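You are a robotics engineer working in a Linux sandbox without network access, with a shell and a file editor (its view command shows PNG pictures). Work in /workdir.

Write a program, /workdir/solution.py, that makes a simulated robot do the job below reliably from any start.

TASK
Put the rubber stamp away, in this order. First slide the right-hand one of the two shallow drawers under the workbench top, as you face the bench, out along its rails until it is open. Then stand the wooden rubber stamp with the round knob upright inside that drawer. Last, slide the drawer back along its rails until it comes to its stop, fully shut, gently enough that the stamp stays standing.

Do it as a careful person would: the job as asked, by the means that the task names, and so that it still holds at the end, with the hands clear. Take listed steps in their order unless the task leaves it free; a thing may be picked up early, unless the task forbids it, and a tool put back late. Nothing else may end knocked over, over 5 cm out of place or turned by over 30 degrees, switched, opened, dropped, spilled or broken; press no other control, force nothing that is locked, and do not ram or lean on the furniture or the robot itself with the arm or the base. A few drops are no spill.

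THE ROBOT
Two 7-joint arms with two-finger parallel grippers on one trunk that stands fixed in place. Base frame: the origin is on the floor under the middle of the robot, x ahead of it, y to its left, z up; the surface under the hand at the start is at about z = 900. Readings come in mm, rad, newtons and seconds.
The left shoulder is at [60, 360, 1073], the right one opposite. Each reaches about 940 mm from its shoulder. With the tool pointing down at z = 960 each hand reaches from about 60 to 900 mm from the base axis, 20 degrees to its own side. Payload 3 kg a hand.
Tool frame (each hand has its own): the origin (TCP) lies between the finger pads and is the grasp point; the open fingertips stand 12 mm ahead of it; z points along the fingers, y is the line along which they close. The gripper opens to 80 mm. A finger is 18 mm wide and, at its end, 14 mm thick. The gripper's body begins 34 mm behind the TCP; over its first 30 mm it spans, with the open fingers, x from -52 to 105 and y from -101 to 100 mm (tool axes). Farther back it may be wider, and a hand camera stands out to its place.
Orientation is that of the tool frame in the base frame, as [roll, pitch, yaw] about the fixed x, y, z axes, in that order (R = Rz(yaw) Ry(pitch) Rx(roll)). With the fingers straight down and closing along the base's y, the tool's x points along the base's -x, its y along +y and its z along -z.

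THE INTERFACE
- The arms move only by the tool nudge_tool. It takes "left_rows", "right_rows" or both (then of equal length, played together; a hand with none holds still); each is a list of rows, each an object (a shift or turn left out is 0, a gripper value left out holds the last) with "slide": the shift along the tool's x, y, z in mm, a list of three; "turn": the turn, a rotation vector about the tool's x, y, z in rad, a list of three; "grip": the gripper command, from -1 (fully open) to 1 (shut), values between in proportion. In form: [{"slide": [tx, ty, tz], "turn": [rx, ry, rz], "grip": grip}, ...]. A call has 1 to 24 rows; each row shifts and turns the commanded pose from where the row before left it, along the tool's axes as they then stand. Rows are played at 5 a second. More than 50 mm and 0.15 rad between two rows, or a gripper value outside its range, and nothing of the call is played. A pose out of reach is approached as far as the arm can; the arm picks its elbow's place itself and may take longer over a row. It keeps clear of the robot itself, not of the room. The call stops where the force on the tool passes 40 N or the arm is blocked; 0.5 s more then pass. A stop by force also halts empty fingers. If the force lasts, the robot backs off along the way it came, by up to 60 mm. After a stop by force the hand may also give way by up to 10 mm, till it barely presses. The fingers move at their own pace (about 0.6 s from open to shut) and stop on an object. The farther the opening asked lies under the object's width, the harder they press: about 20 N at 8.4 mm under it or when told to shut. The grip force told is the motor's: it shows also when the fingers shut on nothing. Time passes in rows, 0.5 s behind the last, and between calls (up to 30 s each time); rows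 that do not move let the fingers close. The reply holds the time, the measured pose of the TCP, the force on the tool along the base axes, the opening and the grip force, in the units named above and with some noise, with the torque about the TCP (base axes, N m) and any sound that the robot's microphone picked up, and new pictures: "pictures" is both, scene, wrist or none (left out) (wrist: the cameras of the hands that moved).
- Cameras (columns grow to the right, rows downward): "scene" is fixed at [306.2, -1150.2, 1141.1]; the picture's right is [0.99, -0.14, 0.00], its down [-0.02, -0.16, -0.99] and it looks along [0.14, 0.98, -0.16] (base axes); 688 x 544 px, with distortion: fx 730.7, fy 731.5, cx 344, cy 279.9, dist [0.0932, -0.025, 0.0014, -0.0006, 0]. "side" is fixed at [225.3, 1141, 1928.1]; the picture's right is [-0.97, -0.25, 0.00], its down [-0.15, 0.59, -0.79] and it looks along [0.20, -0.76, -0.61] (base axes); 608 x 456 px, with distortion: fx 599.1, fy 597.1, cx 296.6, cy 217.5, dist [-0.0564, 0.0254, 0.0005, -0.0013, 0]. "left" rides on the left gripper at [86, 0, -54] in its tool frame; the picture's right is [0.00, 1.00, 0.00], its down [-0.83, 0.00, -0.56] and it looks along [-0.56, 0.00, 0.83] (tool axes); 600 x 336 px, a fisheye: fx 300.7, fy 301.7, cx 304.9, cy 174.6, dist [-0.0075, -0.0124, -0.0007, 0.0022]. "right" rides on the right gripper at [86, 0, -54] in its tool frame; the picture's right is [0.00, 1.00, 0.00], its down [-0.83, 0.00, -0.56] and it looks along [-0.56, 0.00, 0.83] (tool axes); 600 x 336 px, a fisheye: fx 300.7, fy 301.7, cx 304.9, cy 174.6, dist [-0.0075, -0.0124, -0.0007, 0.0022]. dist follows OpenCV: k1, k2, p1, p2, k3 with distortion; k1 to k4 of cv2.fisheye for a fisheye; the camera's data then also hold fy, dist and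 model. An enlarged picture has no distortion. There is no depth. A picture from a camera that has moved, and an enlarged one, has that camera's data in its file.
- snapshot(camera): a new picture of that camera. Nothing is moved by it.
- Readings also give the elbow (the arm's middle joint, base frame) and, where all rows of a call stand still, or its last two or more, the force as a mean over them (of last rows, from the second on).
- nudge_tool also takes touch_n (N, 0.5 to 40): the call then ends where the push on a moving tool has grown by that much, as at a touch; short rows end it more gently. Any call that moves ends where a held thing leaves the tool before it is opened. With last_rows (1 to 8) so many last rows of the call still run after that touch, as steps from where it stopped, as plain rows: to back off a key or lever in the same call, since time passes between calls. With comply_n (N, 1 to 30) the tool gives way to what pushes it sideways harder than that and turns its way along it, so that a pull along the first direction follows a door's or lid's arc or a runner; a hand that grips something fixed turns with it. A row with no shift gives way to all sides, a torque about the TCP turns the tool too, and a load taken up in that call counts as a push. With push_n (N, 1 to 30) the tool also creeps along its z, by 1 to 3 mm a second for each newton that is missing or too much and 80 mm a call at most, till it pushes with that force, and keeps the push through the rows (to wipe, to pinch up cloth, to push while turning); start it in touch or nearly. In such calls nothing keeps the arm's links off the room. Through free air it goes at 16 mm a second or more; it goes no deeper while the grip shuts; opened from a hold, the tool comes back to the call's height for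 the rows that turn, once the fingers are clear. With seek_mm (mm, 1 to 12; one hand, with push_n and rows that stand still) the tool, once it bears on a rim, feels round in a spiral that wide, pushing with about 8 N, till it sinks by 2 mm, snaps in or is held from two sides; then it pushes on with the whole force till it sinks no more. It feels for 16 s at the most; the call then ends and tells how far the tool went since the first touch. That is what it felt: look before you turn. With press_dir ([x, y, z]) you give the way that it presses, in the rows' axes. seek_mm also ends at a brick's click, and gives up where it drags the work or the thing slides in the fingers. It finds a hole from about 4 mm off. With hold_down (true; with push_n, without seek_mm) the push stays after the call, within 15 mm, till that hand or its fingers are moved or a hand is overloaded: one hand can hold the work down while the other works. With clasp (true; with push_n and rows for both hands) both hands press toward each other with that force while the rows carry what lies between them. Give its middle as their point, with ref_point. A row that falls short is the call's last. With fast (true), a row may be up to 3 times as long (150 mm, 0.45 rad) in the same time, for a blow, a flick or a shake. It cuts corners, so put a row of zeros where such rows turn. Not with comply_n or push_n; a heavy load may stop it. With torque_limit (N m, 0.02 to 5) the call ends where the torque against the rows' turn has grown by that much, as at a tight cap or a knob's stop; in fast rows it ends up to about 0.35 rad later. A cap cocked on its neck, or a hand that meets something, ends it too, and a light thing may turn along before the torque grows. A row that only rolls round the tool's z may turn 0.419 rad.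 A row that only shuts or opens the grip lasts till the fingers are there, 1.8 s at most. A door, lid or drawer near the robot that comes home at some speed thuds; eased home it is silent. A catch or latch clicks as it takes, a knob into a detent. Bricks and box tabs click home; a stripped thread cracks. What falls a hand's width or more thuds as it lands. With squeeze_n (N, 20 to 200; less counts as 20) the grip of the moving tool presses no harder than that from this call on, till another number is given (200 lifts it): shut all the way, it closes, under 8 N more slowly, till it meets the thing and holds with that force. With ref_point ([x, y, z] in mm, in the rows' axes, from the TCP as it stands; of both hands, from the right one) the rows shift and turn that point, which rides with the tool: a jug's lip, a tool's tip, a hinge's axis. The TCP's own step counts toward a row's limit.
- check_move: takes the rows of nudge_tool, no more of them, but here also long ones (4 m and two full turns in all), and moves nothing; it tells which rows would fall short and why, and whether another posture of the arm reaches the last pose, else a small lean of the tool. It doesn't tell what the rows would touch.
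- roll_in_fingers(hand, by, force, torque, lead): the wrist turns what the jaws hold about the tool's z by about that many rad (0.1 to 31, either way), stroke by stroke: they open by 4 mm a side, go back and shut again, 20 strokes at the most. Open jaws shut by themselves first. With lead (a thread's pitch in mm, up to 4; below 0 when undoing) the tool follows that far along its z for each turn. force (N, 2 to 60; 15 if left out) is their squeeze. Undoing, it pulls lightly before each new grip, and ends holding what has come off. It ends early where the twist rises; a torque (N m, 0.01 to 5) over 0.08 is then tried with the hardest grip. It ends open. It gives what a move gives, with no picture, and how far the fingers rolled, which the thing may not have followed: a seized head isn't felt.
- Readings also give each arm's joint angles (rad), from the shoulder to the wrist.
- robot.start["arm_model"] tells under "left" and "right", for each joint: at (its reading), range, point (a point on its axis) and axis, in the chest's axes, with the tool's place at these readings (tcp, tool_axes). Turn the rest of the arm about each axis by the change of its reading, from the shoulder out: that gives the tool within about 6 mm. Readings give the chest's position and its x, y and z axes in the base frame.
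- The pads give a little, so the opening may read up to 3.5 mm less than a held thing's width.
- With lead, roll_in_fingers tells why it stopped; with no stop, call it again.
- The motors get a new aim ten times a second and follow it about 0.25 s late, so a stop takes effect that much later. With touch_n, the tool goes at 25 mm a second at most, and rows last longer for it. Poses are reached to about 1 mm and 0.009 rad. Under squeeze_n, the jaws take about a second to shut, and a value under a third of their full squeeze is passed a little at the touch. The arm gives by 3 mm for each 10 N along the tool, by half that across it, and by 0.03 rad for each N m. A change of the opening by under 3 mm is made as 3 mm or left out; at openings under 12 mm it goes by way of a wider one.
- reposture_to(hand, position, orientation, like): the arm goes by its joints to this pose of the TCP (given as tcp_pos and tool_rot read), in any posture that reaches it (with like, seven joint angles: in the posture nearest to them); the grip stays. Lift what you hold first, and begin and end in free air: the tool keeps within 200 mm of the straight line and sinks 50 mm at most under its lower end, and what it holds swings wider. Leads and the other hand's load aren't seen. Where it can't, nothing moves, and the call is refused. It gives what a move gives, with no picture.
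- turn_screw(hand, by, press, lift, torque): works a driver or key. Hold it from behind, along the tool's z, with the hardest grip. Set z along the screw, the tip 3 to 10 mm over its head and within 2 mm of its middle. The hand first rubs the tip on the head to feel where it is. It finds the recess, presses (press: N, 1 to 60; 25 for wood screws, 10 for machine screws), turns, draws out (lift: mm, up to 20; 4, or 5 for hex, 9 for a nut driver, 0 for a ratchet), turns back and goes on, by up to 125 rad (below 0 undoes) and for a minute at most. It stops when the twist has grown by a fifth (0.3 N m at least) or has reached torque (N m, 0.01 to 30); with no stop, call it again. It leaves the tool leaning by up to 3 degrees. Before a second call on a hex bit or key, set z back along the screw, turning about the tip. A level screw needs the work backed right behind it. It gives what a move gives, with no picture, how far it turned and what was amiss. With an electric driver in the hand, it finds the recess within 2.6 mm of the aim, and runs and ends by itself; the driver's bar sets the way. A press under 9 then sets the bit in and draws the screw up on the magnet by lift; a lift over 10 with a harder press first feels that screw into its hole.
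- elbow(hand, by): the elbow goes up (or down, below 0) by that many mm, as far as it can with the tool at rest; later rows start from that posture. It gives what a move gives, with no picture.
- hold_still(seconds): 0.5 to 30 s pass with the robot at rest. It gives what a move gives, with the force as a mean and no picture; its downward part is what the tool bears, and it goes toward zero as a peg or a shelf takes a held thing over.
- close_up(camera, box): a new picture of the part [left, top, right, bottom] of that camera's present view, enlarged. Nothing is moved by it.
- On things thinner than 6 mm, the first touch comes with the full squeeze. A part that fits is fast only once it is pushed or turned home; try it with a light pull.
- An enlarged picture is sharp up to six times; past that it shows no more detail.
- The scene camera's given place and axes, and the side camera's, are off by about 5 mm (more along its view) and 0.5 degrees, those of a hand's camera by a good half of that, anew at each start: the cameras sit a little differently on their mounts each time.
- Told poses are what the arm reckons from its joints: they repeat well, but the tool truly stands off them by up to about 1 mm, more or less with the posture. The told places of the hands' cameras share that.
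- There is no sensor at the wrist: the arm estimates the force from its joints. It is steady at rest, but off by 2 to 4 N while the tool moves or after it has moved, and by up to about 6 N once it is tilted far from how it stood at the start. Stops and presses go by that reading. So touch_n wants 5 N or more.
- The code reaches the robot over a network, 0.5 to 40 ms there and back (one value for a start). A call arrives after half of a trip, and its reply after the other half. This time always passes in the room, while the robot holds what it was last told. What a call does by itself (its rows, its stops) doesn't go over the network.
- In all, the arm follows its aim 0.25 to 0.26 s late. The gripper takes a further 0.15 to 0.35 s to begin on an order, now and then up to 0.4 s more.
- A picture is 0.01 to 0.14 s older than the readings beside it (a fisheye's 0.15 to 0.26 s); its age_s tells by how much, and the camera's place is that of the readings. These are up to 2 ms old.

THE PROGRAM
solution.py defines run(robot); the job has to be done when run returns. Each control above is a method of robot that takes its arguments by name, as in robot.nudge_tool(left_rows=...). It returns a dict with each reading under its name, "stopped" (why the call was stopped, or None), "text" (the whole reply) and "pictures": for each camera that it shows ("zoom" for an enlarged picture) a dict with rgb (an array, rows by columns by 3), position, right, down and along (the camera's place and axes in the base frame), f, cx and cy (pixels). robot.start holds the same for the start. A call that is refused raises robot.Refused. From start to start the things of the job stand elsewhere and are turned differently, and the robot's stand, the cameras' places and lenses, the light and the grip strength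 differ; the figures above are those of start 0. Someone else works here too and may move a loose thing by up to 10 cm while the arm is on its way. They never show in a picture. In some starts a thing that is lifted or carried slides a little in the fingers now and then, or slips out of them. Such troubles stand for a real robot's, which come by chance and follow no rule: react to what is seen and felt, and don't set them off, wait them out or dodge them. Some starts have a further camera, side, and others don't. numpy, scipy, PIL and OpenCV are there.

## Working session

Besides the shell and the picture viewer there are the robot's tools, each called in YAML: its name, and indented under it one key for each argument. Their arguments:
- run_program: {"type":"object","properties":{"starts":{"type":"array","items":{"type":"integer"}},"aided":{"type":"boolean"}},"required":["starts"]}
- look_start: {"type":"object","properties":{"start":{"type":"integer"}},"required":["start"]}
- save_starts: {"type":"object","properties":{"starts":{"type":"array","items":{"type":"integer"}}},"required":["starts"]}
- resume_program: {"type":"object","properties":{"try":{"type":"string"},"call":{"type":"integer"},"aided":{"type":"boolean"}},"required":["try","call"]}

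Start 0 reads:
clock: 0.0
left_tcp_pos: [533.4, 352.3, 1126.9]
left_tool_rot: [3.142, -0.002, 3.14]
left_contact_force: [0.0, 0.0, 0.0]
left_ft_torque: [0.0, 0.0, 0.0]
left_gripper_width: 80.1
left_grasp_force: 0.0
left_joint angles: [0.007, -0.26, 0.009, 2.211, 0.002, 1.192, 0.014]
left_elbow: [59.1, 359.0, 1400.0]
right_tcp_pos: [625.6, -220.8, 1140.3]
right_tool_rot: [-3.141, 0.0, 3.14]
right_contact_force: [0.0, 0.0, 0.0]
right_ft_torque: [0.0, 0.0, 0.0]
right_gripper_width: 80.1
right_grasp_force: 0.2
right_joint angles: [0.157, 0.068, 0.087, 1.806, -0.005, 1.267, 0.246]
right_elbow: [160.9, -337.0, 1382.9]
chest position: [0.0, -0.0, 1072.9]
chest axes: [[1.0, -0.0004, 0.0], [0.0004, 1.0, 0.0], [0.0, 0.0, 1.0]]
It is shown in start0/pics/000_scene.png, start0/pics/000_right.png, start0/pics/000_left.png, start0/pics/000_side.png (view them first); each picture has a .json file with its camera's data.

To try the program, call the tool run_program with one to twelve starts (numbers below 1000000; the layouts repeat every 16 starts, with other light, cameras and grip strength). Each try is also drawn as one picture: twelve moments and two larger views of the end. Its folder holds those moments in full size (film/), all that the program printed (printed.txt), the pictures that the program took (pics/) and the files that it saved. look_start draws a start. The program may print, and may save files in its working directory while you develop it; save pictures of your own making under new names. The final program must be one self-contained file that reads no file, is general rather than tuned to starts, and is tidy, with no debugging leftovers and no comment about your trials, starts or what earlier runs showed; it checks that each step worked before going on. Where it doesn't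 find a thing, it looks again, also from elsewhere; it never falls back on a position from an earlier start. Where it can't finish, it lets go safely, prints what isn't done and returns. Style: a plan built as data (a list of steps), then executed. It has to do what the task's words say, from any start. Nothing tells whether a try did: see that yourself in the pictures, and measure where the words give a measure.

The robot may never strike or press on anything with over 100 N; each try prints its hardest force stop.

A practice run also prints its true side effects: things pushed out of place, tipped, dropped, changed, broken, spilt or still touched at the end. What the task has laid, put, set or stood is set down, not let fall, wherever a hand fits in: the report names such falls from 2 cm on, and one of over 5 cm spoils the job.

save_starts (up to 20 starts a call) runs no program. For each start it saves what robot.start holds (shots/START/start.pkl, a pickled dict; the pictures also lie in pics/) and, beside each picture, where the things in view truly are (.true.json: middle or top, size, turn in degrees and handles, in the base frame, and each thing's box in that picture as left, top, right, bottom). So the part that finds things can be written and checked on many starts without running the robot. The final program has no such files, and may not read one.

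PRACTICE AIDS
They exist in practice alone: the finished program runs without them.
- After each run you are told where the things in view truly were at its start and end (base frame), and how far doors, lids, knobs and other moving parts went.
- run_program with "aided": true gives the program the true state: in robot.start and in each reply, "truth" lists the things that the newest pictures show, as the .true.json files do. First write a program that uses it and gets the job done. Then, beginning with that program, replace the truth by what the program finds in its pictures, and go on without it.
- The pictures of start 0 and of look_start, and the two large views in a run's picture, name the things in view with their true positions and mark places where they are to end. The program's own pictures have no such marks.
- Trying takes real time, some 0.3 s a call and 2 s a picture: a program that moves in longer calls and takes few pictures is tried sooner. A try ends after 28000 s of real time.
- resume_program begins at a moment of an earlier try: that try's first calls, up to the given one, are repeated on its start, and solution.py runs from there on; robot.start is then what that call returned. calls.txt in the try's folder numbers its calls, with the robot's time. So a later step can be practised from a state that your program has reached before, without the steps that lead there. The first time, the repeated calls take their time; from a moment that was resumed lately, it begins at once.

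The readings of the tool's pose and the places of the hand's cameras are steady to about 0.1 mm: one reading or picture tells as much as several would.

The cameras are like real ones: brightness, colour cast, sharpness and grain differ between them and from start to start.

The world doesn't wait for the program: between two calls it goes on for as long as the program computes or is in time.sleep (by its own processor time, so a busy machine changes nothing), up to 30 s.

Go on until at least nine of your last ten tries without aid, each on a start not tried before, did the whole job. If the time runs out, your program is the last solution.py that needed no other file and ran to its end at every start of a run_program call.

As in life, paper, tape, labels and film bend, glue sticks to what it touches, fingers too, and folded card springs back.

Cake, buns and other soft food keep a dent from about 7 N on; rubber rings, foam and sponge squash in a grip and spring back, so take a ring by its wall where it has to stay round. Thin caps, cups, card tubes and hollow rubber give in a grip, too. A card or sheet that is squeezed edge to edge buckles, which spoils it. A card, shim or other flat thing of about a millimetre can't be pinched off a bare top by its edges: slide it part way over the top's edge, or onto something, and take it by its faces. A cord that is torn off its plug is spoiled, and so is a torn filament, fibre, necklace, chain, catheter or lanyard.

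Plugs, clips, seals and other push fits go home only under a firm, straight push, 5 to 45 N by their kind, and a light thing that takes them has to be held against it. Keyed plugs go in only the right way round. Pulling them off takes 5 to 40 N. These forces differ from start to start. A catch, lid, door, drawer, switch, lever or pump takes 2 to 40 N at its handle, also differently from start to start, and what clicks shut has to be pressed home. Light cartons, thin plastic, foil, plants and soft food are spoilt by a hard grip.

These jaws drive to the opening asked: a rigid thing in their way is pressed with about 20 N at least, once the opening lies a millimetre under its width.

```bash
cd /workdir; ls -laR . | head -50; cat start0/pics/*.json; nproc; free -g; python3 -c "import cv2, scipy, numpy; print(cv2.__version__, scipy.__version__, numpy.__version__)"
```

```text
.:
total 16
drwxr-xr-x  4 agent agent 4096 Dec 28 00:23 .
drwxr-xr-x 22 root  root  4096 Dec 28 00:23 ..
drwxr-xr-x  2 agent agent 4096 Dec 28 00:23 pics
drwxr-xr-x  3 agent agent 4096 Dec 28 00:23 start0

./pics:
total 8
drwxr-xr-x 2 agent agent 4096 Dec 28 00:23 .
drwxr-xr-x 4 agent agent 4096 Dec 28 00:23 ..

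./start0:
total 12
drwxr-xr-x 3 agent agent 4096 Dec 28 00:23 .
drwxr-xr-x 4 agent agent 4096 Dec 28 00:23 ..
drwxr-xr-x 2 agent agent 4096 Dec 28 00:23 pics

./start0/pics:
total 1492
drwxr-xr-x 2 agent agent   4096 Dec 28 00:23 .
drwxr-xr-x 3 agent agent   4096 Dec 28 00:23 ..
-rw-r--r-- 1 agent agent    270 Jan  1  1970 000_left.json
-rw-r--r-- 1 agent agent 290224 Jan  1  1970 000_left.png
-rw-r--r-- 1 agent agent    271 Jan  1  1970 000_right.json
-rw-r--r-- 1 agent agent 263152 Jan  1  1970 000_right.png
-rw-r--r-- 1 agent agent    274 Jan  1  1970 000_scene.json
-rw-r--r-- 1 agent agent 494040 Jan  1  1970 000_scene.png
-rw-r--r-- 1 agent agent    274 Jan  1  1970 000_side.json
-rw-r--r-- 1 agent agent 449969 Jan  1  1970 000_side.png
{"position": [447.7, 352.1, 1181.3], "right": [0.0013, 1.0, 0.0016], "down": [0.8279, -0.002, 0.5608], "along": [0.5608, 0.0006, -0.8279], "f": 300.7, "cx": 304.9, "cy": 174.6, "fy": 301.7, "dist": [-0.0075, -0.0124, -0.0007, 0.0022], "model": "fisheye", "age_s": 0.233}{"position": [539.5, -220.6, 1194.4], "right": [0.0016, 1.0, 0.0011], "down": [0.827, -0.0019, 0.5621], "along": [0.5621, 0.0001, -0.8271], "f": 300.7, "cx": 304.9, "cy": 174.6, "fy": 301.7, "dist": [-0.0075, -0.0124, -0.0007, 0.0022], "model": "fisheye", "age_s": 0.242}{"position": [306.2, -1150.2, 1141.1], "right": [0.99, -0.1412, 0.0], "down": [-0.0223, -0.1561, -0.9875], "along": [0.1394, 0.9776, -0.1576], "f": 730.7, "cx": 344.0, "cy": 279.9, "fy": 731.5, "dist": [0.0932, -0.025, 0.0014, -0.0006, 0], "model": "radial", "age_s": 0.096}{"position": [225.3, 1141.0, 1928.1], "right": [-0.968, -0.2509, 0.0], "down": [-0.1541, 0.5944, -0.7893], "along": [0.1981, -0.764, -0.614], "f": 599.1, "cx": 296.6, "cy": 217.5, "fy": 597.1, "dist": [-0.0564, 0.0254, 0.0005, -0.0013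, 0], "model": "radial", "age_s": 0.081}2
               total        used        free      shared  buff/cache   available
Mem:               3           0           3           0           0           3
Swap:              0           0           0
4.12.0 1.16.1 2.3.5
```

View /workdir/start0/pics/000_scene.png

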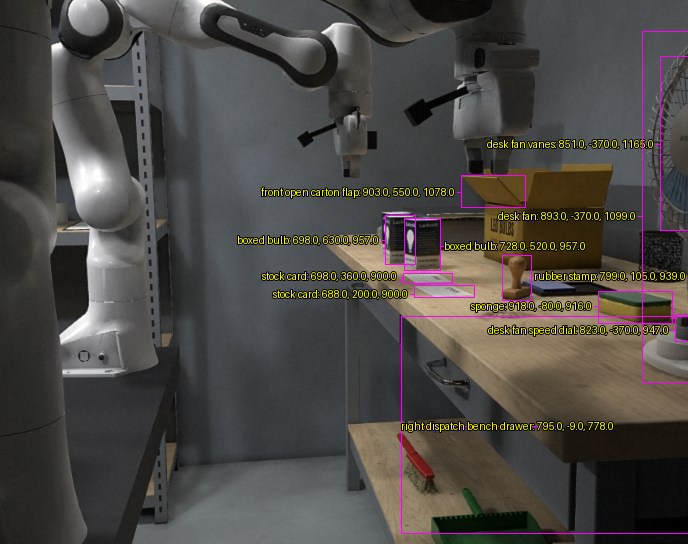

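View /workdir/start0/pics/000_right.png

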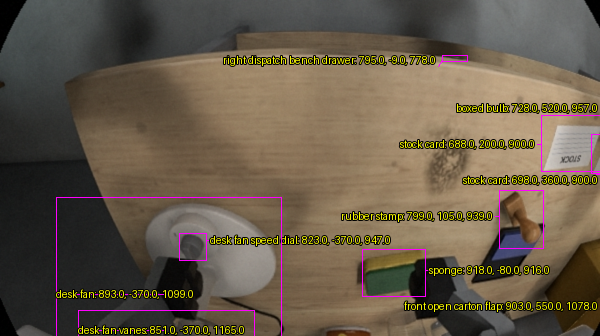

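View /workdir/start0/pics/000_left.png

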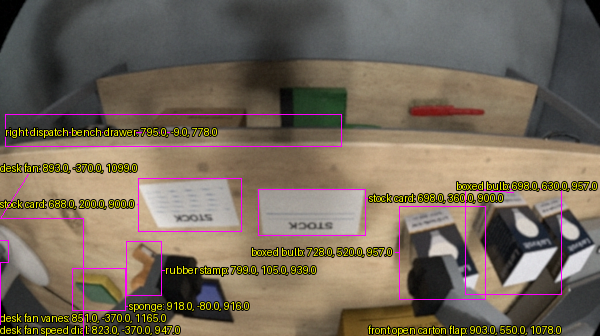

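View /workdir/start0/pics/000_side.png

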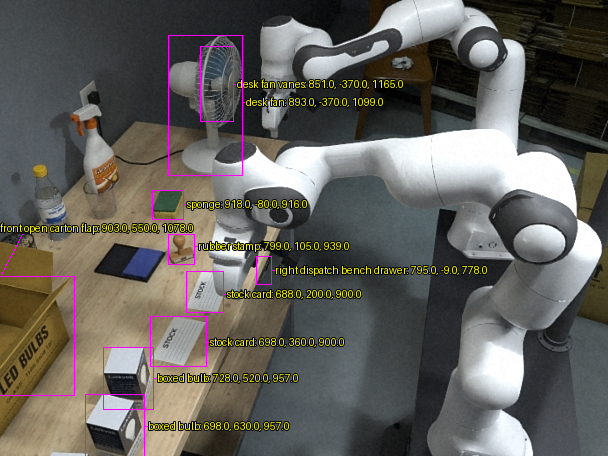

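save_starts:
  starts: [0,1,2,3,4,5,6,7,8,9,10,11,12,13,14,15]

```text
shots/0: start.pkl, pics/000_scene.true.json, pics/000_right.true.json, pics/000_left.true.json, pics/000_side.true.json
shots/1: start.pkl, pics/000_scene.true.json, pics/000_right.true.json, pics/000_left.true.json, pics/000_side.true.json
shots/2: start.pkl, pics/000_scene.true.json, pics/000_right.true.json, pics/000_left.true.json, pics/000_side.true.json
shots/3: start.pkl, pics/000_scene.true.json, pics/000_right.true.json, pics/000_left.true.json, pics/000_side.true.json
shots/4: start.pkl, pics/000_scene.true.json, pics/000_right.true.json, pics/000_left.true.json, pics/000_side.true.json
shots/5: start.pkl, pics/000_scene.true.json, pics/000_right.true.json, pics/000_left.true.json, pics/000_side.true.json
shots/6: start.pkl, pics/000_scene.true.json, pics/000_right.true.json, pics/000_left.true.json, pics/000_side.true.json
shots/7: start.pkl, pics/000_scene.true.json, pics/000_right.true.json, pics/000_left.true.json, pics/000_side.true.json
shots/8: start.pkl, pics/000_scene.true.json, pics/000_right.true.json, pics/000_left.true.json, pics/000_side.true.json
shots/9: start.pkl, pics/000_scene.true.json, pics/000_right.true.json, pics/000_left.true.json, pics/000_side.true.json
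shots/10: start.pkl, pics/000_scene.true.json, pics/000_right.true.json, pics/000_left.true.json, pics/000_side.true.json
shots/11: start.pkl, pics/000_scene.true.json, pics/000_right.true.json, pics/000_left.true.json, pics/000_side.true.json
shots/12: start.pkl, pics/000_scene.true.json, pics/000_right.true.json, pics/000_left.true.json, pics/000_side.true.json
shots/13: start.pkl, pics/000_scene.true.json, pics/000_right.true.json, pics/000_left.true.json, pics/000_side.true.json
shots/14: start.pkl, pics/000_scene.true.json, pics/000_right.true.json, pics/000_left.true.json, pics/000_side.true.json
shots/15: start.pkl, pics/000_scene.true.json, pics/000_right.true.json, pics/000_left.true.json, pics/000_side.true.json
```

```bash
cd /workdir; ls shots/0 shots/0/pics; cat shots/0/pics/000_scene.true.json; echo; python3 -c "
import pickle
s=pickle.load(open('shots/0/start.pkl','rb'))
for k,v in s.items():
    if k=='pictures':
        for c,p in v.items(): print(c,{a:(b.shape if hasattr(b,'shape') else b) for a,b in p.items()})
    else: print(k,v)
"
```

```text
shots/0:
pics
start.pkl

shots/0/pics:
000_left.json
000_left.png
000_left.true.json
000_right.json
000_right.png
000_right.true.json
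000_scene.json
000_scene.png
000_scene.true.json
000_side.json
000_side.png
000_side.true.json
{"time_s": 0.0, "things": [{"name": "right dispatch bench drawer", "centre": [795.0, -9.0, 778.0], "handles": [[614.0, -9.0, 798.0]], "moves": "slides", "axis": [-1.0, 0.0, 0.0], "now": 0.0, "shut_open": [0.0, 415.0], "box": [401, 316, 706, 533]}, {"name": "rubber stamp", "centre": [799.0, 105.0, 939.0], "size": [62.0, 32.0, 78.0], "yaw": -138.0, "tilt": 0, "foot_top_z": [900.0, 978.0], "handles": [[799.0, 105.0, 961.0]], "box": [502, 255, 531, 300]}, {"name": "desk fan vanes", "centre": [851.0, -370.0, 1165.0], "moves": "turns", "axis": [1.0, 0.0, 0.0], "pivot": [878.0, -370.0, 1165.0], "now": 0.0, "shut_open": [0.0, 180.0], "box": [660, 56, 704, 230]}, {"name": "stock card", "centre": [698.0, 360.0, 900.0], "size": [127.0, 76.0, 0.0], "yaw": -90.0, "tilt": 0, "foot_top_z": [900.0, 900.0], "box": [403, 273, 452, 283]}, {"name": "boxed bulb", "centre": [728.0, 520.0, 957.0], "size": [62.0, 62.0, 115.0], "yaw": -77.0, "tilt": 0, "foot_top_z": [900.0, 1015.0], "box": [404, 218, 440, 270]}, {"name": "desk fan speed dial", "centre": [823.0, -370.0, 947.0], "handles": [[823.0, -370.0, 946.0]], "moves": "turns", "axis": [0.0, 0.0, -1.0], "pivot": [823.0, -370.0, 936.0], "now": 0.0, "shut_open": [0.0, 120.0], "box": [675, 314, 703, 341]}, {"name": "stock card", "centre": [688.0, 200.0, 900.0], "size": [127.0, 76.0, 0.0], "yaw": -85.0, "tilt": 0, "foot_top_z": [900.0, 900.0], "box": [414, 285, 474, 297]}, {"name": "desk fan", "centre": [893.0, -370.0, 1099.0], "size": [268.0, 220.0, 399.0], "yaw": -90.0, "tilt": 0, "foot_top_z": [900.0, 1299.0], "handles": [[888.0, -370.0, 1037.0]], "box": [642, 31, 705, 382]}, {"name": "boxed bulb", "centre": [698.0, 630.0, 957.0], "size": [62.0, 62.0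, 115.0], "yaw": -90.0, "tilt": 0, "foot_top_z": [900.0, 1015.0], "box": [385, 215, 415, 264]}, {"name": "sponge", "centre": [918.0, -80.0, 916.0], "corners": [[896.0, -130.0, 917.0], [955.0, -119.0, 903.0], [940.0, -31.0, 903.0], [881.0, -41.0, 903.0]], "top_z": 932.0, "box": [598, 291, 672, 323]}, {"name": "front open carton flap", "centre": [903.0, 550.0, 1078.0], "handles": [[874.0, 550.0, 1108.0]], "moves": "turns", "axis": [0.0, -1.0, 0.0], "pivot": [935.0, 550.0, 1046.0], "now": 135.0, "shut_open": [0.0, 150.0], "box": [461, 175, 525, 207]}]}
stopped None
text clock: 0.0
left_tcp_pos: [533.4, 352.3, 1126.9]
left_tool_rot: [3.142, -0.002, 3.14]
left_contact_force: [0.0, 0.0, 0.0]
left_ft_torque: [0.0, 0.0, 0.0]
left_gripper_width: 80.1
left_grasp_force: 0.0
left_joint angles: [0.007, -0.26, 0.009, 2.211, 0.002, 1.192, 0.014]
left_elbow: [59.1, 359.0, 1400.0]
right_tcp_pos: [625.6, -220.8, 1140.3]
right_tool_rot: [-3.141, 0.0, 3.14]
right_contact_force: [0.0, 0.0, 0.0]
right_ft_torque: [0.0, 0.0, 0.0]
right_gripper_width: 80.1
right_grasp_force: 0.2
right_joint angles: [0.157, 0.068, 0.087, 1.806, -0.005, 1.267, 0.246]
right_elbow: [160.9, -337.0, 1382.9]
chest position: [0.0, -0.0, 1072.9]
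chest axes: [[1.0, -0.0004, 0.0], [0.0004, 1.0, 0.0], [0.0, 0.0, 1.0]]
clock 0.0
left_tcp_pos [533.4, 352.3, 1126.9]
left_tool_rot [3.142, -0.002, 3.14]
left_contact_force [0.0, 0.0, 0.0]
left_ft_torque [0.0, 0.0, 0.0]
left_gripper_width 80.1
left_grasp_force 0.0
left_joint angles [0.007, -0.26, 0.009, 2.211, 0.002, 1.192, 0.014]
left_elbow [59.1, 359.0, 1400.0]
right_tcp_pos [625.6, -220.8, 1140.3]
right_tool_rot [-3.141, 0.0, 3.14]
right_contact_force [0.0, 0.0, 0.0]
right_ft_torque [0.0, 0.0, 0.0]
right_gripper_width 80.1
right_grasp_force 0.2
right_joint angles [0.157, 0.068, 0.087, 1.806, -0.005, 1.267, 0.246]
right_elbow [160.9, -337.0, 1382.9]
chest position [0.0, -0.0, 1072.9]
chest axes [[1.0, -0.0004, 0.0], [0.0004, 1.0, 0.0], [0.0, 0.0, 1.0]]
scene {'position': (3,), 'right': (3,), 'down': (3,), 'along': (3,), 'f': 730.7, 'cx': 344.0, 'cy': 279.9, 'fy': 731.5, 'dist': (5,), 'model': 'radial', 'age_s': 0.096, 'rgb': (544, 688, 3)}
right {'position': (3,), 'right': (3,), 'down': (3,), 'along': (3,), 'f': 300.7, 'cx': 304.9, 'cy': 174.6, 'fy': 301.7, 'dist': (4,), 'model': 'fisheye', 'age_s': 0.242, 'rgb': (336, 600, 3)}
left {'position': (3,), 'right': (3,), 'down': (3,), 'along': (3,), 'f': 300.7, 'cx': 304.9, 'cy': 174.6, 'fy': 301.7, 'dist': (4,), 'model': 'fisheye', 'age_s': 0.233, 'rgb': (336, 600, 3)}
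side {'position': (3,), 'right': (3,), 'down': (3,), 'along': (3,), 'f': 599.1, 'cx': 296.6, 'cy': 217.5, 'fy': 597.1, 'dist': (5,), 'model': 'radial', 'age_s': 0.081, 'rgb': (456, 608, 3)}
arm_model {'left': {'at': [0.00646, -0.2604, 0.0089, 2.21081, 0.00175, 1.19206, 0.01361], 'range': [[-2.86234, 2.86234], [-1.72788, 1.72788], [-2.86234, 2.86234], [0.10472, 3.03687], [-2.86234, 2.86234], [-0.57596, 3.12414], [-3.64774, 2.07694]], 'point': [[60.0, 360.0, 0.0], [60.0, 360.0, 0.0], [-21.3, 360.5, 305.4], [58.4, 359.3, 326.6], [445.6, 353.6, 260.9], [445.6, 353.6, 260.9], [533.5, 352.5, 153.8]], 'axis': [[0.0, 0.0, -1.0], [0.0064, 1.0, 0.0], [0.2574, -0.0016, -0.9663], [0.0149, 0.9999, 0.0023], [-0.9287, 0.013, 0.3706], [0.0143, 0.9999, 0.0007], [0.0009, -0.0007, 1.0]], 'slides': [False, False, False, False, False, False, False], 'tcp': [533.4, 352.5, 53.8], 'tool_axes': [[-1.0, 0.0006, 0.0009], [0.0006, 1.0, 0.0007], [-0.0009, 0.0007, -1.0]]}, 'right': {'at': [0.15795, 0.06737, 0.08639, 1.80607, -0.00593, 1.26781, 0.24679], 'range': [[-2.86234, 2.86234], [-1.72788, 1.72788], [-2.86234, 2.86234], [0.10472, 3.03687], [-2.86234, 2.86234], [-0.57596, 3.12414], [-3.64774, 2.07694]], 'point': [[60.0, -360.0, 0.0], [60.0, -360.0, 0.0], [81.0, -356.7, 315.3], [160.9, -336.7, 309.8], [540.3, -242.0, 274.2], [540.3, -242.0, 274.2], [625.8, -220.5, 167.2]], 'axis': [[0.0, 0.0, 1.0], [-0.1572, 0.9876, 0.0], [0.0664, 0.0106, 0.9977], [-0.2418, 0.9703, 0.0058], [0.9259, 0.2325, -0.2977], [-0.2435, 0.9699, 0.0002], [0.0006, 0.0003, -1.0]], 'slides': [False, False, False, False, False, False, False], 'tcp': [625.8, -220.5, 67.2], 'tool_axes': [[-1.0, 0.0008, -0.0006], [0.0008, 1.0, 0.0003], [0.0006, 0.0003, -1.0]]}}
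```

```bash
cd /workdir; cat > tools_list.py <<'E'
import pickle, json, glob
for i in range(16):
    s=pickle.load(open(f'shots/{i}/start.pkl','rb'))
    print('=====',i, list(s['pictures']), 'L',s['left_tcp_pos'],s['left_tool_rot'],'R',s['right_tcp_pos'],s['right_tool_rot'],'chest',s['chest position'], s['chest axes'][0])
    print('   scene',s['pictures']['scene']['position'],s['pictures']['scene']['along'], s['pictures']['scene']['f'],s['pictures']['scene']['rgb'].shape, s['pictures']['left']['f'], s['pictures']['left']['rgb'].shape, s['pictures']['left']['model'])
    seen={}
    for c in s['pictures']:
        for t in json.load(open(f'shots/{i}/pics/000_{c}.true.json'))['things']:
            k=(t['name'],tuple(t['centre']))
            seen.setdefault(k,[t,[]])[1].append(c)
    for k,(t,cs) in sorted(seen.items()):
        if 'stamp' in k[0] or 'drawer' in k[0]:
            print('  **',{a:b for a,b in t.items() if a!='box'},cs)
    print('   ',[(k[0],k[1]) for k in sorted(seen) if not('stamp' in k[0] or 'drawer' in k[0])])
E
python3 tools_list.py
```

```text
===== 0 ['scene', 'right', 'left', 'side'] L [533.4, 352.3, 1126.9] [3.142, -0.002, 3.14] R [625.6, -220.8, 1140.3] [-3.141, 0.0, 3.14] chest [0.0, -0.0, 1072.9] [1.0, -0.0004, 0.0]
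   scene [  306.2 -1150.2  1141.1] [ 0.1394  0.9776 -0.1576] 730.7 (544, 688, 3) 300.7 (336, 600, 3) fisheye
  ** {'name': 'right dispatch bench drawer', 'centre': [795.0, -9.0, 778.0], 'handles': [[614.0, -9.0, 798.0]], 'moves': 'slides', 'axis': [-1.0, 0.0, 0.0], 'now': 0.0, 'shut_open': [0.0, 415.0]} ['scene', 'right', 'left', 'side']
  ** {'name': 'rubber stamp', 'centre': [799.0, 105.0, 939.0], 'size': [62.0, 32.0, 78.0], 'yaw': -138.0, 'tilt': 0, 'foot_top_z': [900.0, 978.0], 'handles': [[799.0, 105.0, 961.0]]} ['scene', 'right', 'left', 'side']
    [('boxed bulb', (698.0, 630.0, 957.0)), ('boxed bulb', (728.0, 520.0, 957.0)), ('desk fan', (893.0, -370.0, 1099.0)), ('desk fan speed dial', (823.0, -370.0, 947.0)), ('desk fan vanes', (851.0, -370.0, 1165.0)), ('front open carton flap', (903.0, 550.0, 1078.0)), ('sponge', (918.0, -80.0, 916.0)), ('stock card', (688.0, 200.0, 900.0)), ('stock card', (698.0, 360.0, 900.0))]
===== 1 ['scene', 'right', 'left', 'side'] L [538.2, 330.5, 1140.0] [3.141, 0.0, 3.14] R [581.5, -121.9, 1156.6] [3.141, 0.0, -3.141] chest [0.0, -0.1, 1072.9] [1.0, -0.0004, 0.0]
   scene [-192.1 1399.5 1228.9] [ 0.3641 -0.9155 -0.1708] 730.7 (544, 688, 3) 300.7 (336, 600, 3) fisheye
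  ** {'name': 'right dispatch bench drawer', 'centre': [795.0, 91.0, 778.0], 'handles': [[614.0, 91.0, 798.0]], 'moves': 'slides', 'axis': [-1.0, 0.0, 0.0], 'now': 0.0, 'shut_open': [0.0, 415.0]} ['scene', 'right', 'left', 'side']
  ** {'name': 'rubber stamp', 'centre': [703.0, 91.0, 939.0], 'size': [62.0, 32.0, 78.0], 'yaw': -91.0, 'tilt': 0, 'foot_top_z': [900.0, 978.0], 'handles': [[703.0, 91.0, 961.0]]} ['scene', 'right', 'left', 'side']
    [('boxed bulb', (728.0, 620.0, 957.0)), ('desk fan', (893.0, -270.0, 1099.0)), ('desk fan speed dial', (823.0, -270.0, 947.0)), ('desk fan vanes', (851.0, -270.0, 1165.0)), ('ink pad', (790.0, 210.0, 907.0)), ('ink pad lid', (862.0, 210.0, 902.0)), ('sponge', (918.0, 20.0, 916.0)), ('stock card', (688.0, 300.0, 900.0)), ('stock card', (698.0, 460.0, 900.0))]
===== 2 ['scene', 'right', 'left', 'side'] L [584.4, 382.5, 1125.6] [-3.141, 0.0, -3.142] R [502.7, -192.6, 1136.4] [-3.141, 0.0, -3.141] chest [0.0, 0.2, 1073.1] [1.0, -0.0004, 0.0]
   scene [  58.8 1403.7 1459.8] [ 0.2851 -0.9083 -0.3062] 730.7 (544, 688, 3) 300.7 (336, 600, 3) fisheye
  ** {'name': 'right dispatch bench drawer', 'centre': [795.0, 41.0, 778.0], 'handles': [[614.0, 41.0, 798.0]], 'moves': 'slides', 'axis': [-1.0, 0.0, 0.0], 'now': 0.0, 'shut_open': [0.0, 415.0]} ['scene', 'right', 'left', 'side']
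  ** {'name': 'rubber stamp', 'centre': [660.0, 70.0, 939.0], 'size': [62.0, 32.0, 78.0], 'yaw': 54.0, 'tilt': 0, 'foot_top_z': [900.0, 978.0], 'handles': [[660.0, 70.0, 961.0]]} ['scene', 'right', 'left', 'side']
    [('boxed bulb', (698.0, 680.0, 957.0)), ('boxed bulb', (728.0, 570.0, 957.0)), ('desk fan', (893.0, -320.0, 1099.0)), ('desk fan speed dial', (823.0, -320.0, 947.0)), ('desk fan vanes', (851.0, -320.0, 1165.0)), ('front open carton flap', (903.0, 600.0, 1078.0)), ('stock card', (688.0, 250.0, 900.0)), ('stock card', (698.0, 410.0, 900.0))]
===== 3 ['scene', 'right', 'left', 'side'] L [442.8, 329.7, 1175.2] [-3.141, 0.002, 3.14] R [526.4, -47.1, 1155.7] [-3.141, 0.0, 3.142] chest [0.1, 0.2, 1072.9] [1.0, 0.0, 0.0]
   scene [  11.1 1093.  1144.5] [ 0.4435 -0.8863 -0.1334] 730.7 (544, 688, 3) 300.7 (336, 600, 3) fisheye
  ** {'name': 'right dispatch bench drawer', 'centre': [845.0, 91.0, 778.0], 'handles': [[664.0, 91.0, 798.0]], 'moves': 'slides', 'axis': [-1.0, 0.0, 0.0], 'now': 0.0, 'shut_open': [0.0, 415.0]} ['scene', 'right', 'left', 'side']
  ** {'name': 'rubber stamp', 'centre': [673.0, 169.0, 939.0], 'size': [62.0, 32.0, 78.0], 'yaw': -167.0, 'tilt': 0, 'foot_top_z': [900.0, 978.0], 'handles': [[673.0, 169.0, 961.0]]} ['scene', 'right', 'left', 'side']
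    [('desk fan vanes', (901.0, -270.0, 1165.0)), ('stock card', (738.0, 300.0, 900.0)), ('stock card', (748.0, 460.0, 900.0))]
===== 4 ['scene', 'right', 'left', 'side'] L [430.5, 431.2, 1094.3] [-3.138, 0.002, -3.142] R [565.0, -5.4, 1130.4] [-3.141, 0.0, 3.14] chest [0.0, -0.2, 1073.1] [1.0, -0.0004, 0.0]
   scene [  308.4 -1341.   1413.1] [ 0.0719  0.9561 -0.284 ] 730.7 (544, 688, 3) 300.7 (336, 600, 3) fisheye
  ** {'name': 'right dispatch bench drawer', 'centre': [845.0, 91.0, 778.0], 'handles': [[664.0, 91.0, 798.0]], 'moves': 'slides', 'axis': [-1.0, 0.0, 0.0], 'now': 0.0, 'shut_open': [0.0, 415.0]} ['scene', 'right', 'left', 'side']
  ** {'name': 'rubber stamp', 'centre': [846.0, 276.0, 939.0], 'size': [62.0, 32.0, 78.0], 'yaw': -33.0, 'tilt': 0, 'foot_top_z': [900.0, 978.0], 'handles': [[846.0, 276.0, 961.0]]} ['scene', 'right', 'left', 'side']
    [('boxed bulb', (778.0, 620.0, 957.0)), ('desk fan speed dial', (873.0, -270.0, 947.0)), ('desk fan vanes', (901.0, -270.0, 1165.0)), ('stock card', (738.0, 300.0, 900.0)), ('stock card', (748.0, 460.0, 900.0))]
===== 5 ['scene', 'right', 'left', 'side'] L [516.8, 285.7, 1128.9] [3.14, 0.002, 3.138] R [679.3, -108.1, 1094.4] [-3.141, 0.0, -3.141] chest [-0.1, -0.1, 1073.1] [1.0, 0.0, 0.0]
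   scene [ 476.  1230.1 1229.9] [-0.0587 -0.9766 -0.2067] 730.7 (544, 688, 3) 300.7 (336, 600, 3) fisheye
  ** {'name': 'right dispatch bench drawer', 'centre': [845.0, 91.0, 778.0], 'handles': [[664.0, 91.0, 798.0]], 'moves': 'slides', 'axis': [-1.0, 0.0, 0.0], 'now': 0.0, 'shut_open': [0.0, 415.0]} ['scene', 'right', 'left', 'side']
  ** {'name': 'rubber stamp', 'centre': [725.0, 88.0, 939.0], 'size': [62.0, 32.0, 78.0], 'yaw': 86.0, 'tilt': 0, 'foot_top_z': [900.0, 978.0], 'handles': [[725.0, 88.0, 961.0]]} ['scene', 'right', 'left', 'side']
    [('desk fan', (943.0, -270.0, 1099.0)), ('desk fan speed dial', (873.0, -270.0, 947.0)), ('desk fan vanes', (901.0, -270.0, 1165.0)), ('ink pad', (875.0, 210.0, 907.0)), ('sponge', (968.0, 20.0, 916.0)), ('stock card', (738.0, 300.0, 900.0)), ('stock card', (748.0, 460.0, 900.0))]
===== 6 ['scene', 'right', 'left', 'side'] L [507.4, 468.6, 1151.3] [-3.141, 0.0, 3.142] R [665.8, -86.5, 1144.4] [-3.142, 0.0, 3.142] chest [-0.1, 0.1, 1073.1] [1.0, 0.0, 0.0]
   scene [ 285.5 1207.1 1422.5] [ 0.145  -0.9239 -0.3541] 730.7 (544, 688, 3) 300.7 (336, 600, 3) fisheye
  ** {'name': 'right dispatch bench drawer', 'centre': [745.0, 141.0, 778.0], 'handles': [[564.0, 141.0, 798.0]], 'moves': 'slides', 'axis': [-1.0, 0.0, 0.0], 'now': 0.0, 'shut_open': [0.0, 415.0]} ['scene', 'right', 'left', 'side']
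  ** {'name': 'rubber stamp', 'centre': [704.0, 122.0, 939.0], 'size': [62.0, 32.0, 78.0], 'yaw': -122.0, 'tilt': 0, 'foot_top_z': [900.0, 978.0], 'handles': [[704.0, 122.0, 961.0]]} ['scene', 'right', 'left', 'side']
    [('boxed bulb', (648.0, 780.0, 957.0)), ('boxed bulb', (678.0, 670.0, 957.0)), ('desk fan', (843.0, -220.0, 1099.0)), ('desk fan speed dial', (773.0, -220.0, 947.0)), ('desk fan vanes', (801.0, -220.0, 1165.0)), ('front open carton flap', (853.0, 700.0, 1078.0)), ('ink pad', (832.0, 210.0, 907.0)), ('sponge', (868.0, 70.0, 916.0)), ('stock card', (638.0, 350.0, 900.0)), ('stock card', (648.0, 510.0, 900.0))]
===== 7 ['scene', 'right', 'left', 'side'] L [574.9, 283.2, 1162.5] [-3.141, 0.002, 3.142] R [664.2, -150.3, 1163.7] [-3.14, -0.002, 3.14] chest [-0.2, 0.0, 1073.0] [1.0, -0.0004, 0.0]
   scene [ 150.4 -983.3 1150.5] [ 0.2811  0.9465 -0.1588] 730.7 (544, 688, 3) 300.7 (336, 600, 3) fisheye
  ** {'name': 'right dispatch bench drawer', 'centre': [845.0, 91.0, 778.0], 'handles': [[664.0, 91.0, 798.0]], 'moves': 'slides', 'axis': [-1.0, 0.0, 0.0], 'now': 0.0, 'shut_open': [0.0, 415.0]} ['scene', 'right', 'left', 'side']
  ** {'name': 'rubber stamp', 'centre': [698.0, -8.0, 939.0], 'size': [62.0, 32.0, 78.0], 'yaw': -38.0, 'tilt': 0, 'foot_top_z': [900.0, 978.0], 'handles': [[698.0, -8.0, 961.0]]} ['scene', 'right', 'left', 'side']
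    [('boxed bulb', (778.0, 620.0, 957.0)), ('desk fan', (943.0, -270.0, 1099.0)), ('desk fan speed dial', (873.0, -270.0, 947.0)), ('desk fan vanes', (901.0, -270.0, 1165.0)), ('sponge', (968.0, 20.0, 916.0)), ('stock card', (738.0, 300.0, 900.0)), ('stock card', (748.0, 460.0, 900.0))]
===== 8 ['scene', 'right', 'left', 'side'] L [448.7, 507.4, 1094.8] [-3.142, 0.0, -3.141] R [567.8, 24.5, 1122.5] [3.141, 0.0, 3.14] chest [0.1, 0.1, 1073.1] [1.0, -0.0004, 0.0]
   scene [ 183.2 1199.8 1360.3] [ 0.3346 -0.8768 -0.3454] 730.7 (544, 688, 3) 300.7 (336, 600, 3) fisheye
  ** {'name': 'right dispatch bench drawer', 'centre': [745.0, 141.0, 778.0], 'handles': [[564.0, 141.0, 798.0]], 'moves': 'slides', 'axis': [-1.0, 0.0, 0.0], 'now': 0.0, 'shut_open': [0.0, 415.0]} ['scene', 'right', 'left', 'side']
  ** {'name': 'rubber stamp', 'centre': [867.0, 366.0, 939.0], 'size': [62.0, 32.0, 78.0], 'yaw': -29.0, 'tilt': 0, 'foot_top_z': [900.0, 978.0], 'handles': [[867.0, 366.0, 961.0]]} ['scene', 'right', 'left', 'side']
    [('boxed bulb', (648.0, 780.0, 957.0)), ('boxed bulb', (678.0, 670.0, 957.0)), ('desk fan', (843.0, -220.0, 1099.0)), ('desk fan speed dial', (773.0, -220.0, 947.0)), ('desk fan vanes', (801.0, -220.0, 1165.0)), ('front open carton flap', (853.0, 700.0, 1078.0)), ('sponge', (868.0, 70.0, 916.0)), ('stock card', (638.0, 350.0, 900.0)), ('stock card', (648.0, 510.0, 900.0))]
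===== 9 ['scene', 'right', 'left', 'side'] L [500.3, 244.0, 1106.9] [3.141, 0.0, -3.142] R [520.5, -175.2, 1129.5] [3.142, 0.0, 3.141] chest [-0.0, 0.1, 1073.1] [1.0, -0.0004, 0.0]
   scene [  157.3 -1005.4  1149.3] [ 0.2944  0.9449 -0.1431] 730.7 (544, 688, 3) 300.7 (336, 600, 3) fisheye
  ** {'name': 'right dispatch bench drawer', 'centre': [795.0, 91.0, 778.0], 'handles': [[614.0, 91.0, 798.0]], 'moves': 'slides', 'axis': [-1.0, 0.0, 0.0], 'now': 0.0, 'shut_open': [0.0, 415.0]} ['scene', 'right', 'left', 'side']
  ** {'name': 'rubber stamp', 'centre': [809.0, 33.0, 939.0], 'size': [62.0, 32.0, 78.0], 'yaw': -177.0, 'tilt': 0, 'foot_top_z': [900.0, 978.0], 'handles': [[809.0, 33.0, 961.0]]} ['scene', 'right', 'left', 'side']
    [('desk fan', (893.0, -270.0, 1099.0)), ('desk fan speed dial', (823.0, -270.0, 947.0)), ('desk fan vanes', (851.0, -270.0, 1165.0)), ('ink pad', (798.0, 210.0, 907.0)), ('ink pad lid', (870.0, 210.0, 902.0)), ('stock card', (688.0, 300.0, 900.0)), ('stock card', (698.0, 460.0, 900.0))]
===== 10 ['scene', 'right', 'left', 'side'] L [488.2, 185.4, 1088.9] [-3.141, 0.0, 3.14] R [616.0, -216.7, 1168.3] [-3.141, 0.0, 3.141] chest [-0.0, -0.1, 1072.9] [1.0, -0.0004, 0.0]
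   scene [  280.5 -1068.6  1267.2] [ 0.1188  0.9573 -0.2636] 730.7 (544, 688, 3) 300.7 (336, 600, 3) fisheye
  ** {'name': 'right dispatch bench drawer', 'centre': [795.0, 41.0, 778.0], 'handles': [[614.0, 41.0, 798.0]], 'moves': 'slides', 'axis': [-1.0, 0.0, 0.0], 'now': 0.0, 'shut_open': [0.0, 415.0]} ['scene', 'right', 'left', 'side']
  ** {'name': 'rubber stamp', 'centre': [716.0, 8.0, 939.0], 'size': [62.0, 32.0, 78.0], 'yaw': 46.0, 'tilt': 0, 'foot_top_z': [900.0, 978.0], 'handles': [[716.0, 8.0, 961.0]]} ['scene', 'right', 'left', 'side']
    [('desk fan', (893.0, -320.0, 1099.0)), ('desk fan speed dial', (823.0, -320.0, 947.0)), ('desk fan vanes', (851.0, -320.0, 1165.0)), ('ink pad', (830.0, 160.0, 907.0)), ('sponge', (918.0, -30.0, 916.0)), ('stock card', (688.0, 250.0, 900.0)), ('stock card', (698.0, 410.0, 900.0))]
===== 11 ['scene', 'right', 'left', 'side'] L [498.2, 158.9, 1135.8] [3.142, 0.0, -3.142] R [575.7, -287.8, 1100.0] [-3.142, 0.0, 3.14] chest [-0.1, 0.1, 1073.2] [1.0, 0.0, 0.0]
   scene [-156.2 -754.5 1399.9] [ 0.5714  0.701  -0.4267] 650.2 (544, 688, 3) 300.7 (336, 600, 3) fisheye
  ** {'name': 'right dispatch bench drawer', 'centre': [845.0, 41.0, 778.0], 'handles': [[664.0, 41.0, 798.0]], 'moves': 'slides', 'axis': [-1.0, 0.0, 0.0], 'now': 0.0, 'shut_open': [0.0, 415.0]} ['scene', 'right', 'left', 'side']
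  ** {'name': 'rubber stamp', 'centre': [795.0, -70.0, 939.0], 'size': [62.0, 32.0, 78.0], 'yaw': -35.0, 'tilt': 0, 'foot_top_z': [900.0, 978.0], 'handles': [[795.0, -70.0, 961.0]]} ['scene', 'right', 'left', 'side']
    [('desk fan', (943.0, -320.0, 1099.0)), ('desk fan speed dial', (873.0, -320.0, 947.0)), ('desk fan vanes', (901.0, -320.0, 1165.0)), ('ink pad', (841.0, 160.0, 907.0)), ('stock card', (738.0, 250.0, 900.0)), ('stock card', (748.0, 410.0, 900.0))]
===== 12 ['scene', 'right', 'left', 'side'] L [656.2, 241.0, 1144.3] [3.141, -0.001, -3.141] R [462.2, -250.5, 1164.4] [3.141, 0.0, -3.14] chest [0.1, -0.1, 1072.9] [1.0, 0.0, 0.0]
   scene [  29.  -938.6 1344.3] [ 0.4986  0.7881 -0.361 ] 730.7 (544, 688, 3) 300.7 (336, 600, 3) fisheye
  ** {'name': 'right dispatch bench drawer', 'centre': [895.0, -9.0, 778.0], 'handles': [[714.0, -9.0, 798.0]], 'moves': 'slides', 'axis': [-1.0, 0.0, 0.0], 'now': 0.0, 'shut_open': [0.0, 415.0]} ['scene', 'right', 'left', 'side']
  ** {'name': 'rubber stamp', 'centre': [757.0, -24.0, 939.0], 'size': [62.0, 32.0, 78.0], 'yaw': -129.0, 'tilt': 0, 'foot_top_z': [900.0, 978.0], 'handles': [[757.0, -24.0, 961.0]]} ['scene', 'right', 'left', 'side']
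    [('boxed bulb', (828.0, 520.0, 957.0)), ('ink pad', (982.0, 77.0, 907.0)), ('stock card', (788.0, 200.0, 900.0)), ('stock card', (798.0, 360.0, 900.0))]
===== 13 ['scene', 'right', 'left', 'side'] L [492.2, 324.1, 1152.7] [3.142, 0.002, -3.14] R [510.1, -72.4, 1155.5] [3.141, 0.0, 3.14] chest [-0.2, 0.1, 1073.0] [1.0, -0.0004, 0.0]
   scene [  69.4 -955.1 1302. ] [ 0.4522  0.8318 -0.3219] 730.7 (544, 688, 3) 300.7 (336, 600, 3) fisheye
  ** {'name': 'right dispatch bench drawer', 'centre': [845.0, 41.0, 778.0], 'handles': [[664.0, 41.0, 798.0]], 'moves': 'slides', 'axis': [-1.0, 0.0, 0.0], 'now': 0.0, 'shut_open': [0.0, 415.0]} ['scene', 'right', 'left', 'side']
  ** {'name': 'rubber stamp', 'centre': [917.0, 277.0, 939.0], 'size': [62.0, 32.0, 78.0], 'yaw': -76.0, 'tilt': 0, 'foot_top_z': [900.0, 978.0], 'handles': [[917.0, 277.0, 961.0]]} ['scene', 'right', 'left', 'side']
    [('boxed bulb', (778.0, 570.0, 957.0)), ('stock card', (738.0, 250.0, 900.0)), ('stock card', (748.0, 410.0, 900.0))]
===== 14 ['scene', 'right', 'left', 'side'] L [501.9, 275.7, 1137.1] [-3.142, -0.001, 3.138] R [591.4, -134.9, 1144.6] [-3.142, 0.0, 3.14] chest [0.0, 0.0, 1073.1] [1.0, -0.0004, 0.0]
   scene [ -77.3  936.1 1432.6] [ 0.532  -0.755  -0.3834] 730.7 (544, 688, 3) 300.7 (336, 600, 3) fisheye
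  ** {'name': 'right dispatch bench drawer', 'centre': [845.0, 91.0, 778.0], 'handles': [[664.0, 91.0, 798.0]], 'moves': 'slides', 'axis': [-1.0, 0.0, 0.0], 'now': 0.0, 'shut_open': [0.0, 415.0]} ['scene', 'right', 'left', 'side']
  ** {'name': 'rubber stamp', 'centre': [864.0, 83.0, 939.0], 'size': [62.0, 32.0, 78.0], 'yaw': 128.0, 'tilt': 0, 'foot_top_z': [900.0, 978.0], 'handles': [[864.0, 83.0, 961.0]]} ['scene', 'right', 'left', 'side']
    [('desk fan', (943.0, -270.0, 1099.0)), ('desk fan speed dial', (873.0, -270.0, 947.0)), ('desk fan vanes', (901.0, -270.0, 1165.0)), ('stock card', (738.0, 300.0, 900.0)), ('stock card', (748.0, 460.0, 900.0))]
===== 15 ['scene', 'right', 'left', 'side'] L [548.7, -94.8, 1146.1] [3.141, 0.0, 3.142] R [356.1, -410.9, 1172.2] [-3.142, 0.0, -3.141] chest [0.1, 0.0, 1072.9] [1.0, 0.0, 0.0]
   scene [1020.6  641.4 1295.7] [-0.6135 -0.7461 -0.2586] 730.7 (544, 688, 3) 300.7 (336, 600, 3) fisheye
  ** {'name': 'right dispatch bench drawer', 'centre': [662.0, -533.0, 778.0], 'handles': [[534.0, -405.0, 798.0]], 'moves': 'slides', 'axis': [-0.71, 0.71, 0.0], 'now': 0.0, 'shut_open': [0.0, 415.0]} ['scene', 'right', 'left', 'side']
  ** {'name': 'rubber stamp', 'centre': [486.0, -561.0, 939.0], 'size': [62.0, 32.0, 78.0], 'yaw': 123.0, 'tilt': 0, 'foot_top_z': [900.0, 978.0], 'handles': [[486.0, -561.0, 961.0]]} ['scene', 'right', 'left', 'side']
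    [('desk fan vanes', (446.0, -828.0, 1165.0)), ('stock card', (734.0, -310.0, 900.0)), ('stock card', (854.0, -204.0, 900.0))]
```

```bash
cd /workdir; mkdir -p v; python3 -c "
import pickle,cv2,numpy as np
for cam,sz,n in (('scene',(516,408),4),('side',(516,387),4),('right',(600,336),3),('left',(600,336),3)):
    ims=[]
    for i in range(16):
        s=pickle.load(open(f'shots/{i}/start.pkl','rb'))
        im=cv2.resize(s['pictures'][cam]['rgb'][...,::-1],sz,interpolation=cv2.INTER_AREA) if cam in s['pictures'] else np.zeros((sz[1],sz[0],3),np.uint8)
        cv2.putText(im,str(i),(5,25),0,0.9,(0,255,255),2); ims.append(im)
    while len(ims)%n: ims.append(ims[0]*0)
    cv2.imwrite(f'v/all_{cam}.jpg',np.vstack([np.hstack(ims[i:i+n]) for i in range(0,len(ims),n)]))
"
```

```text
(no output)
```

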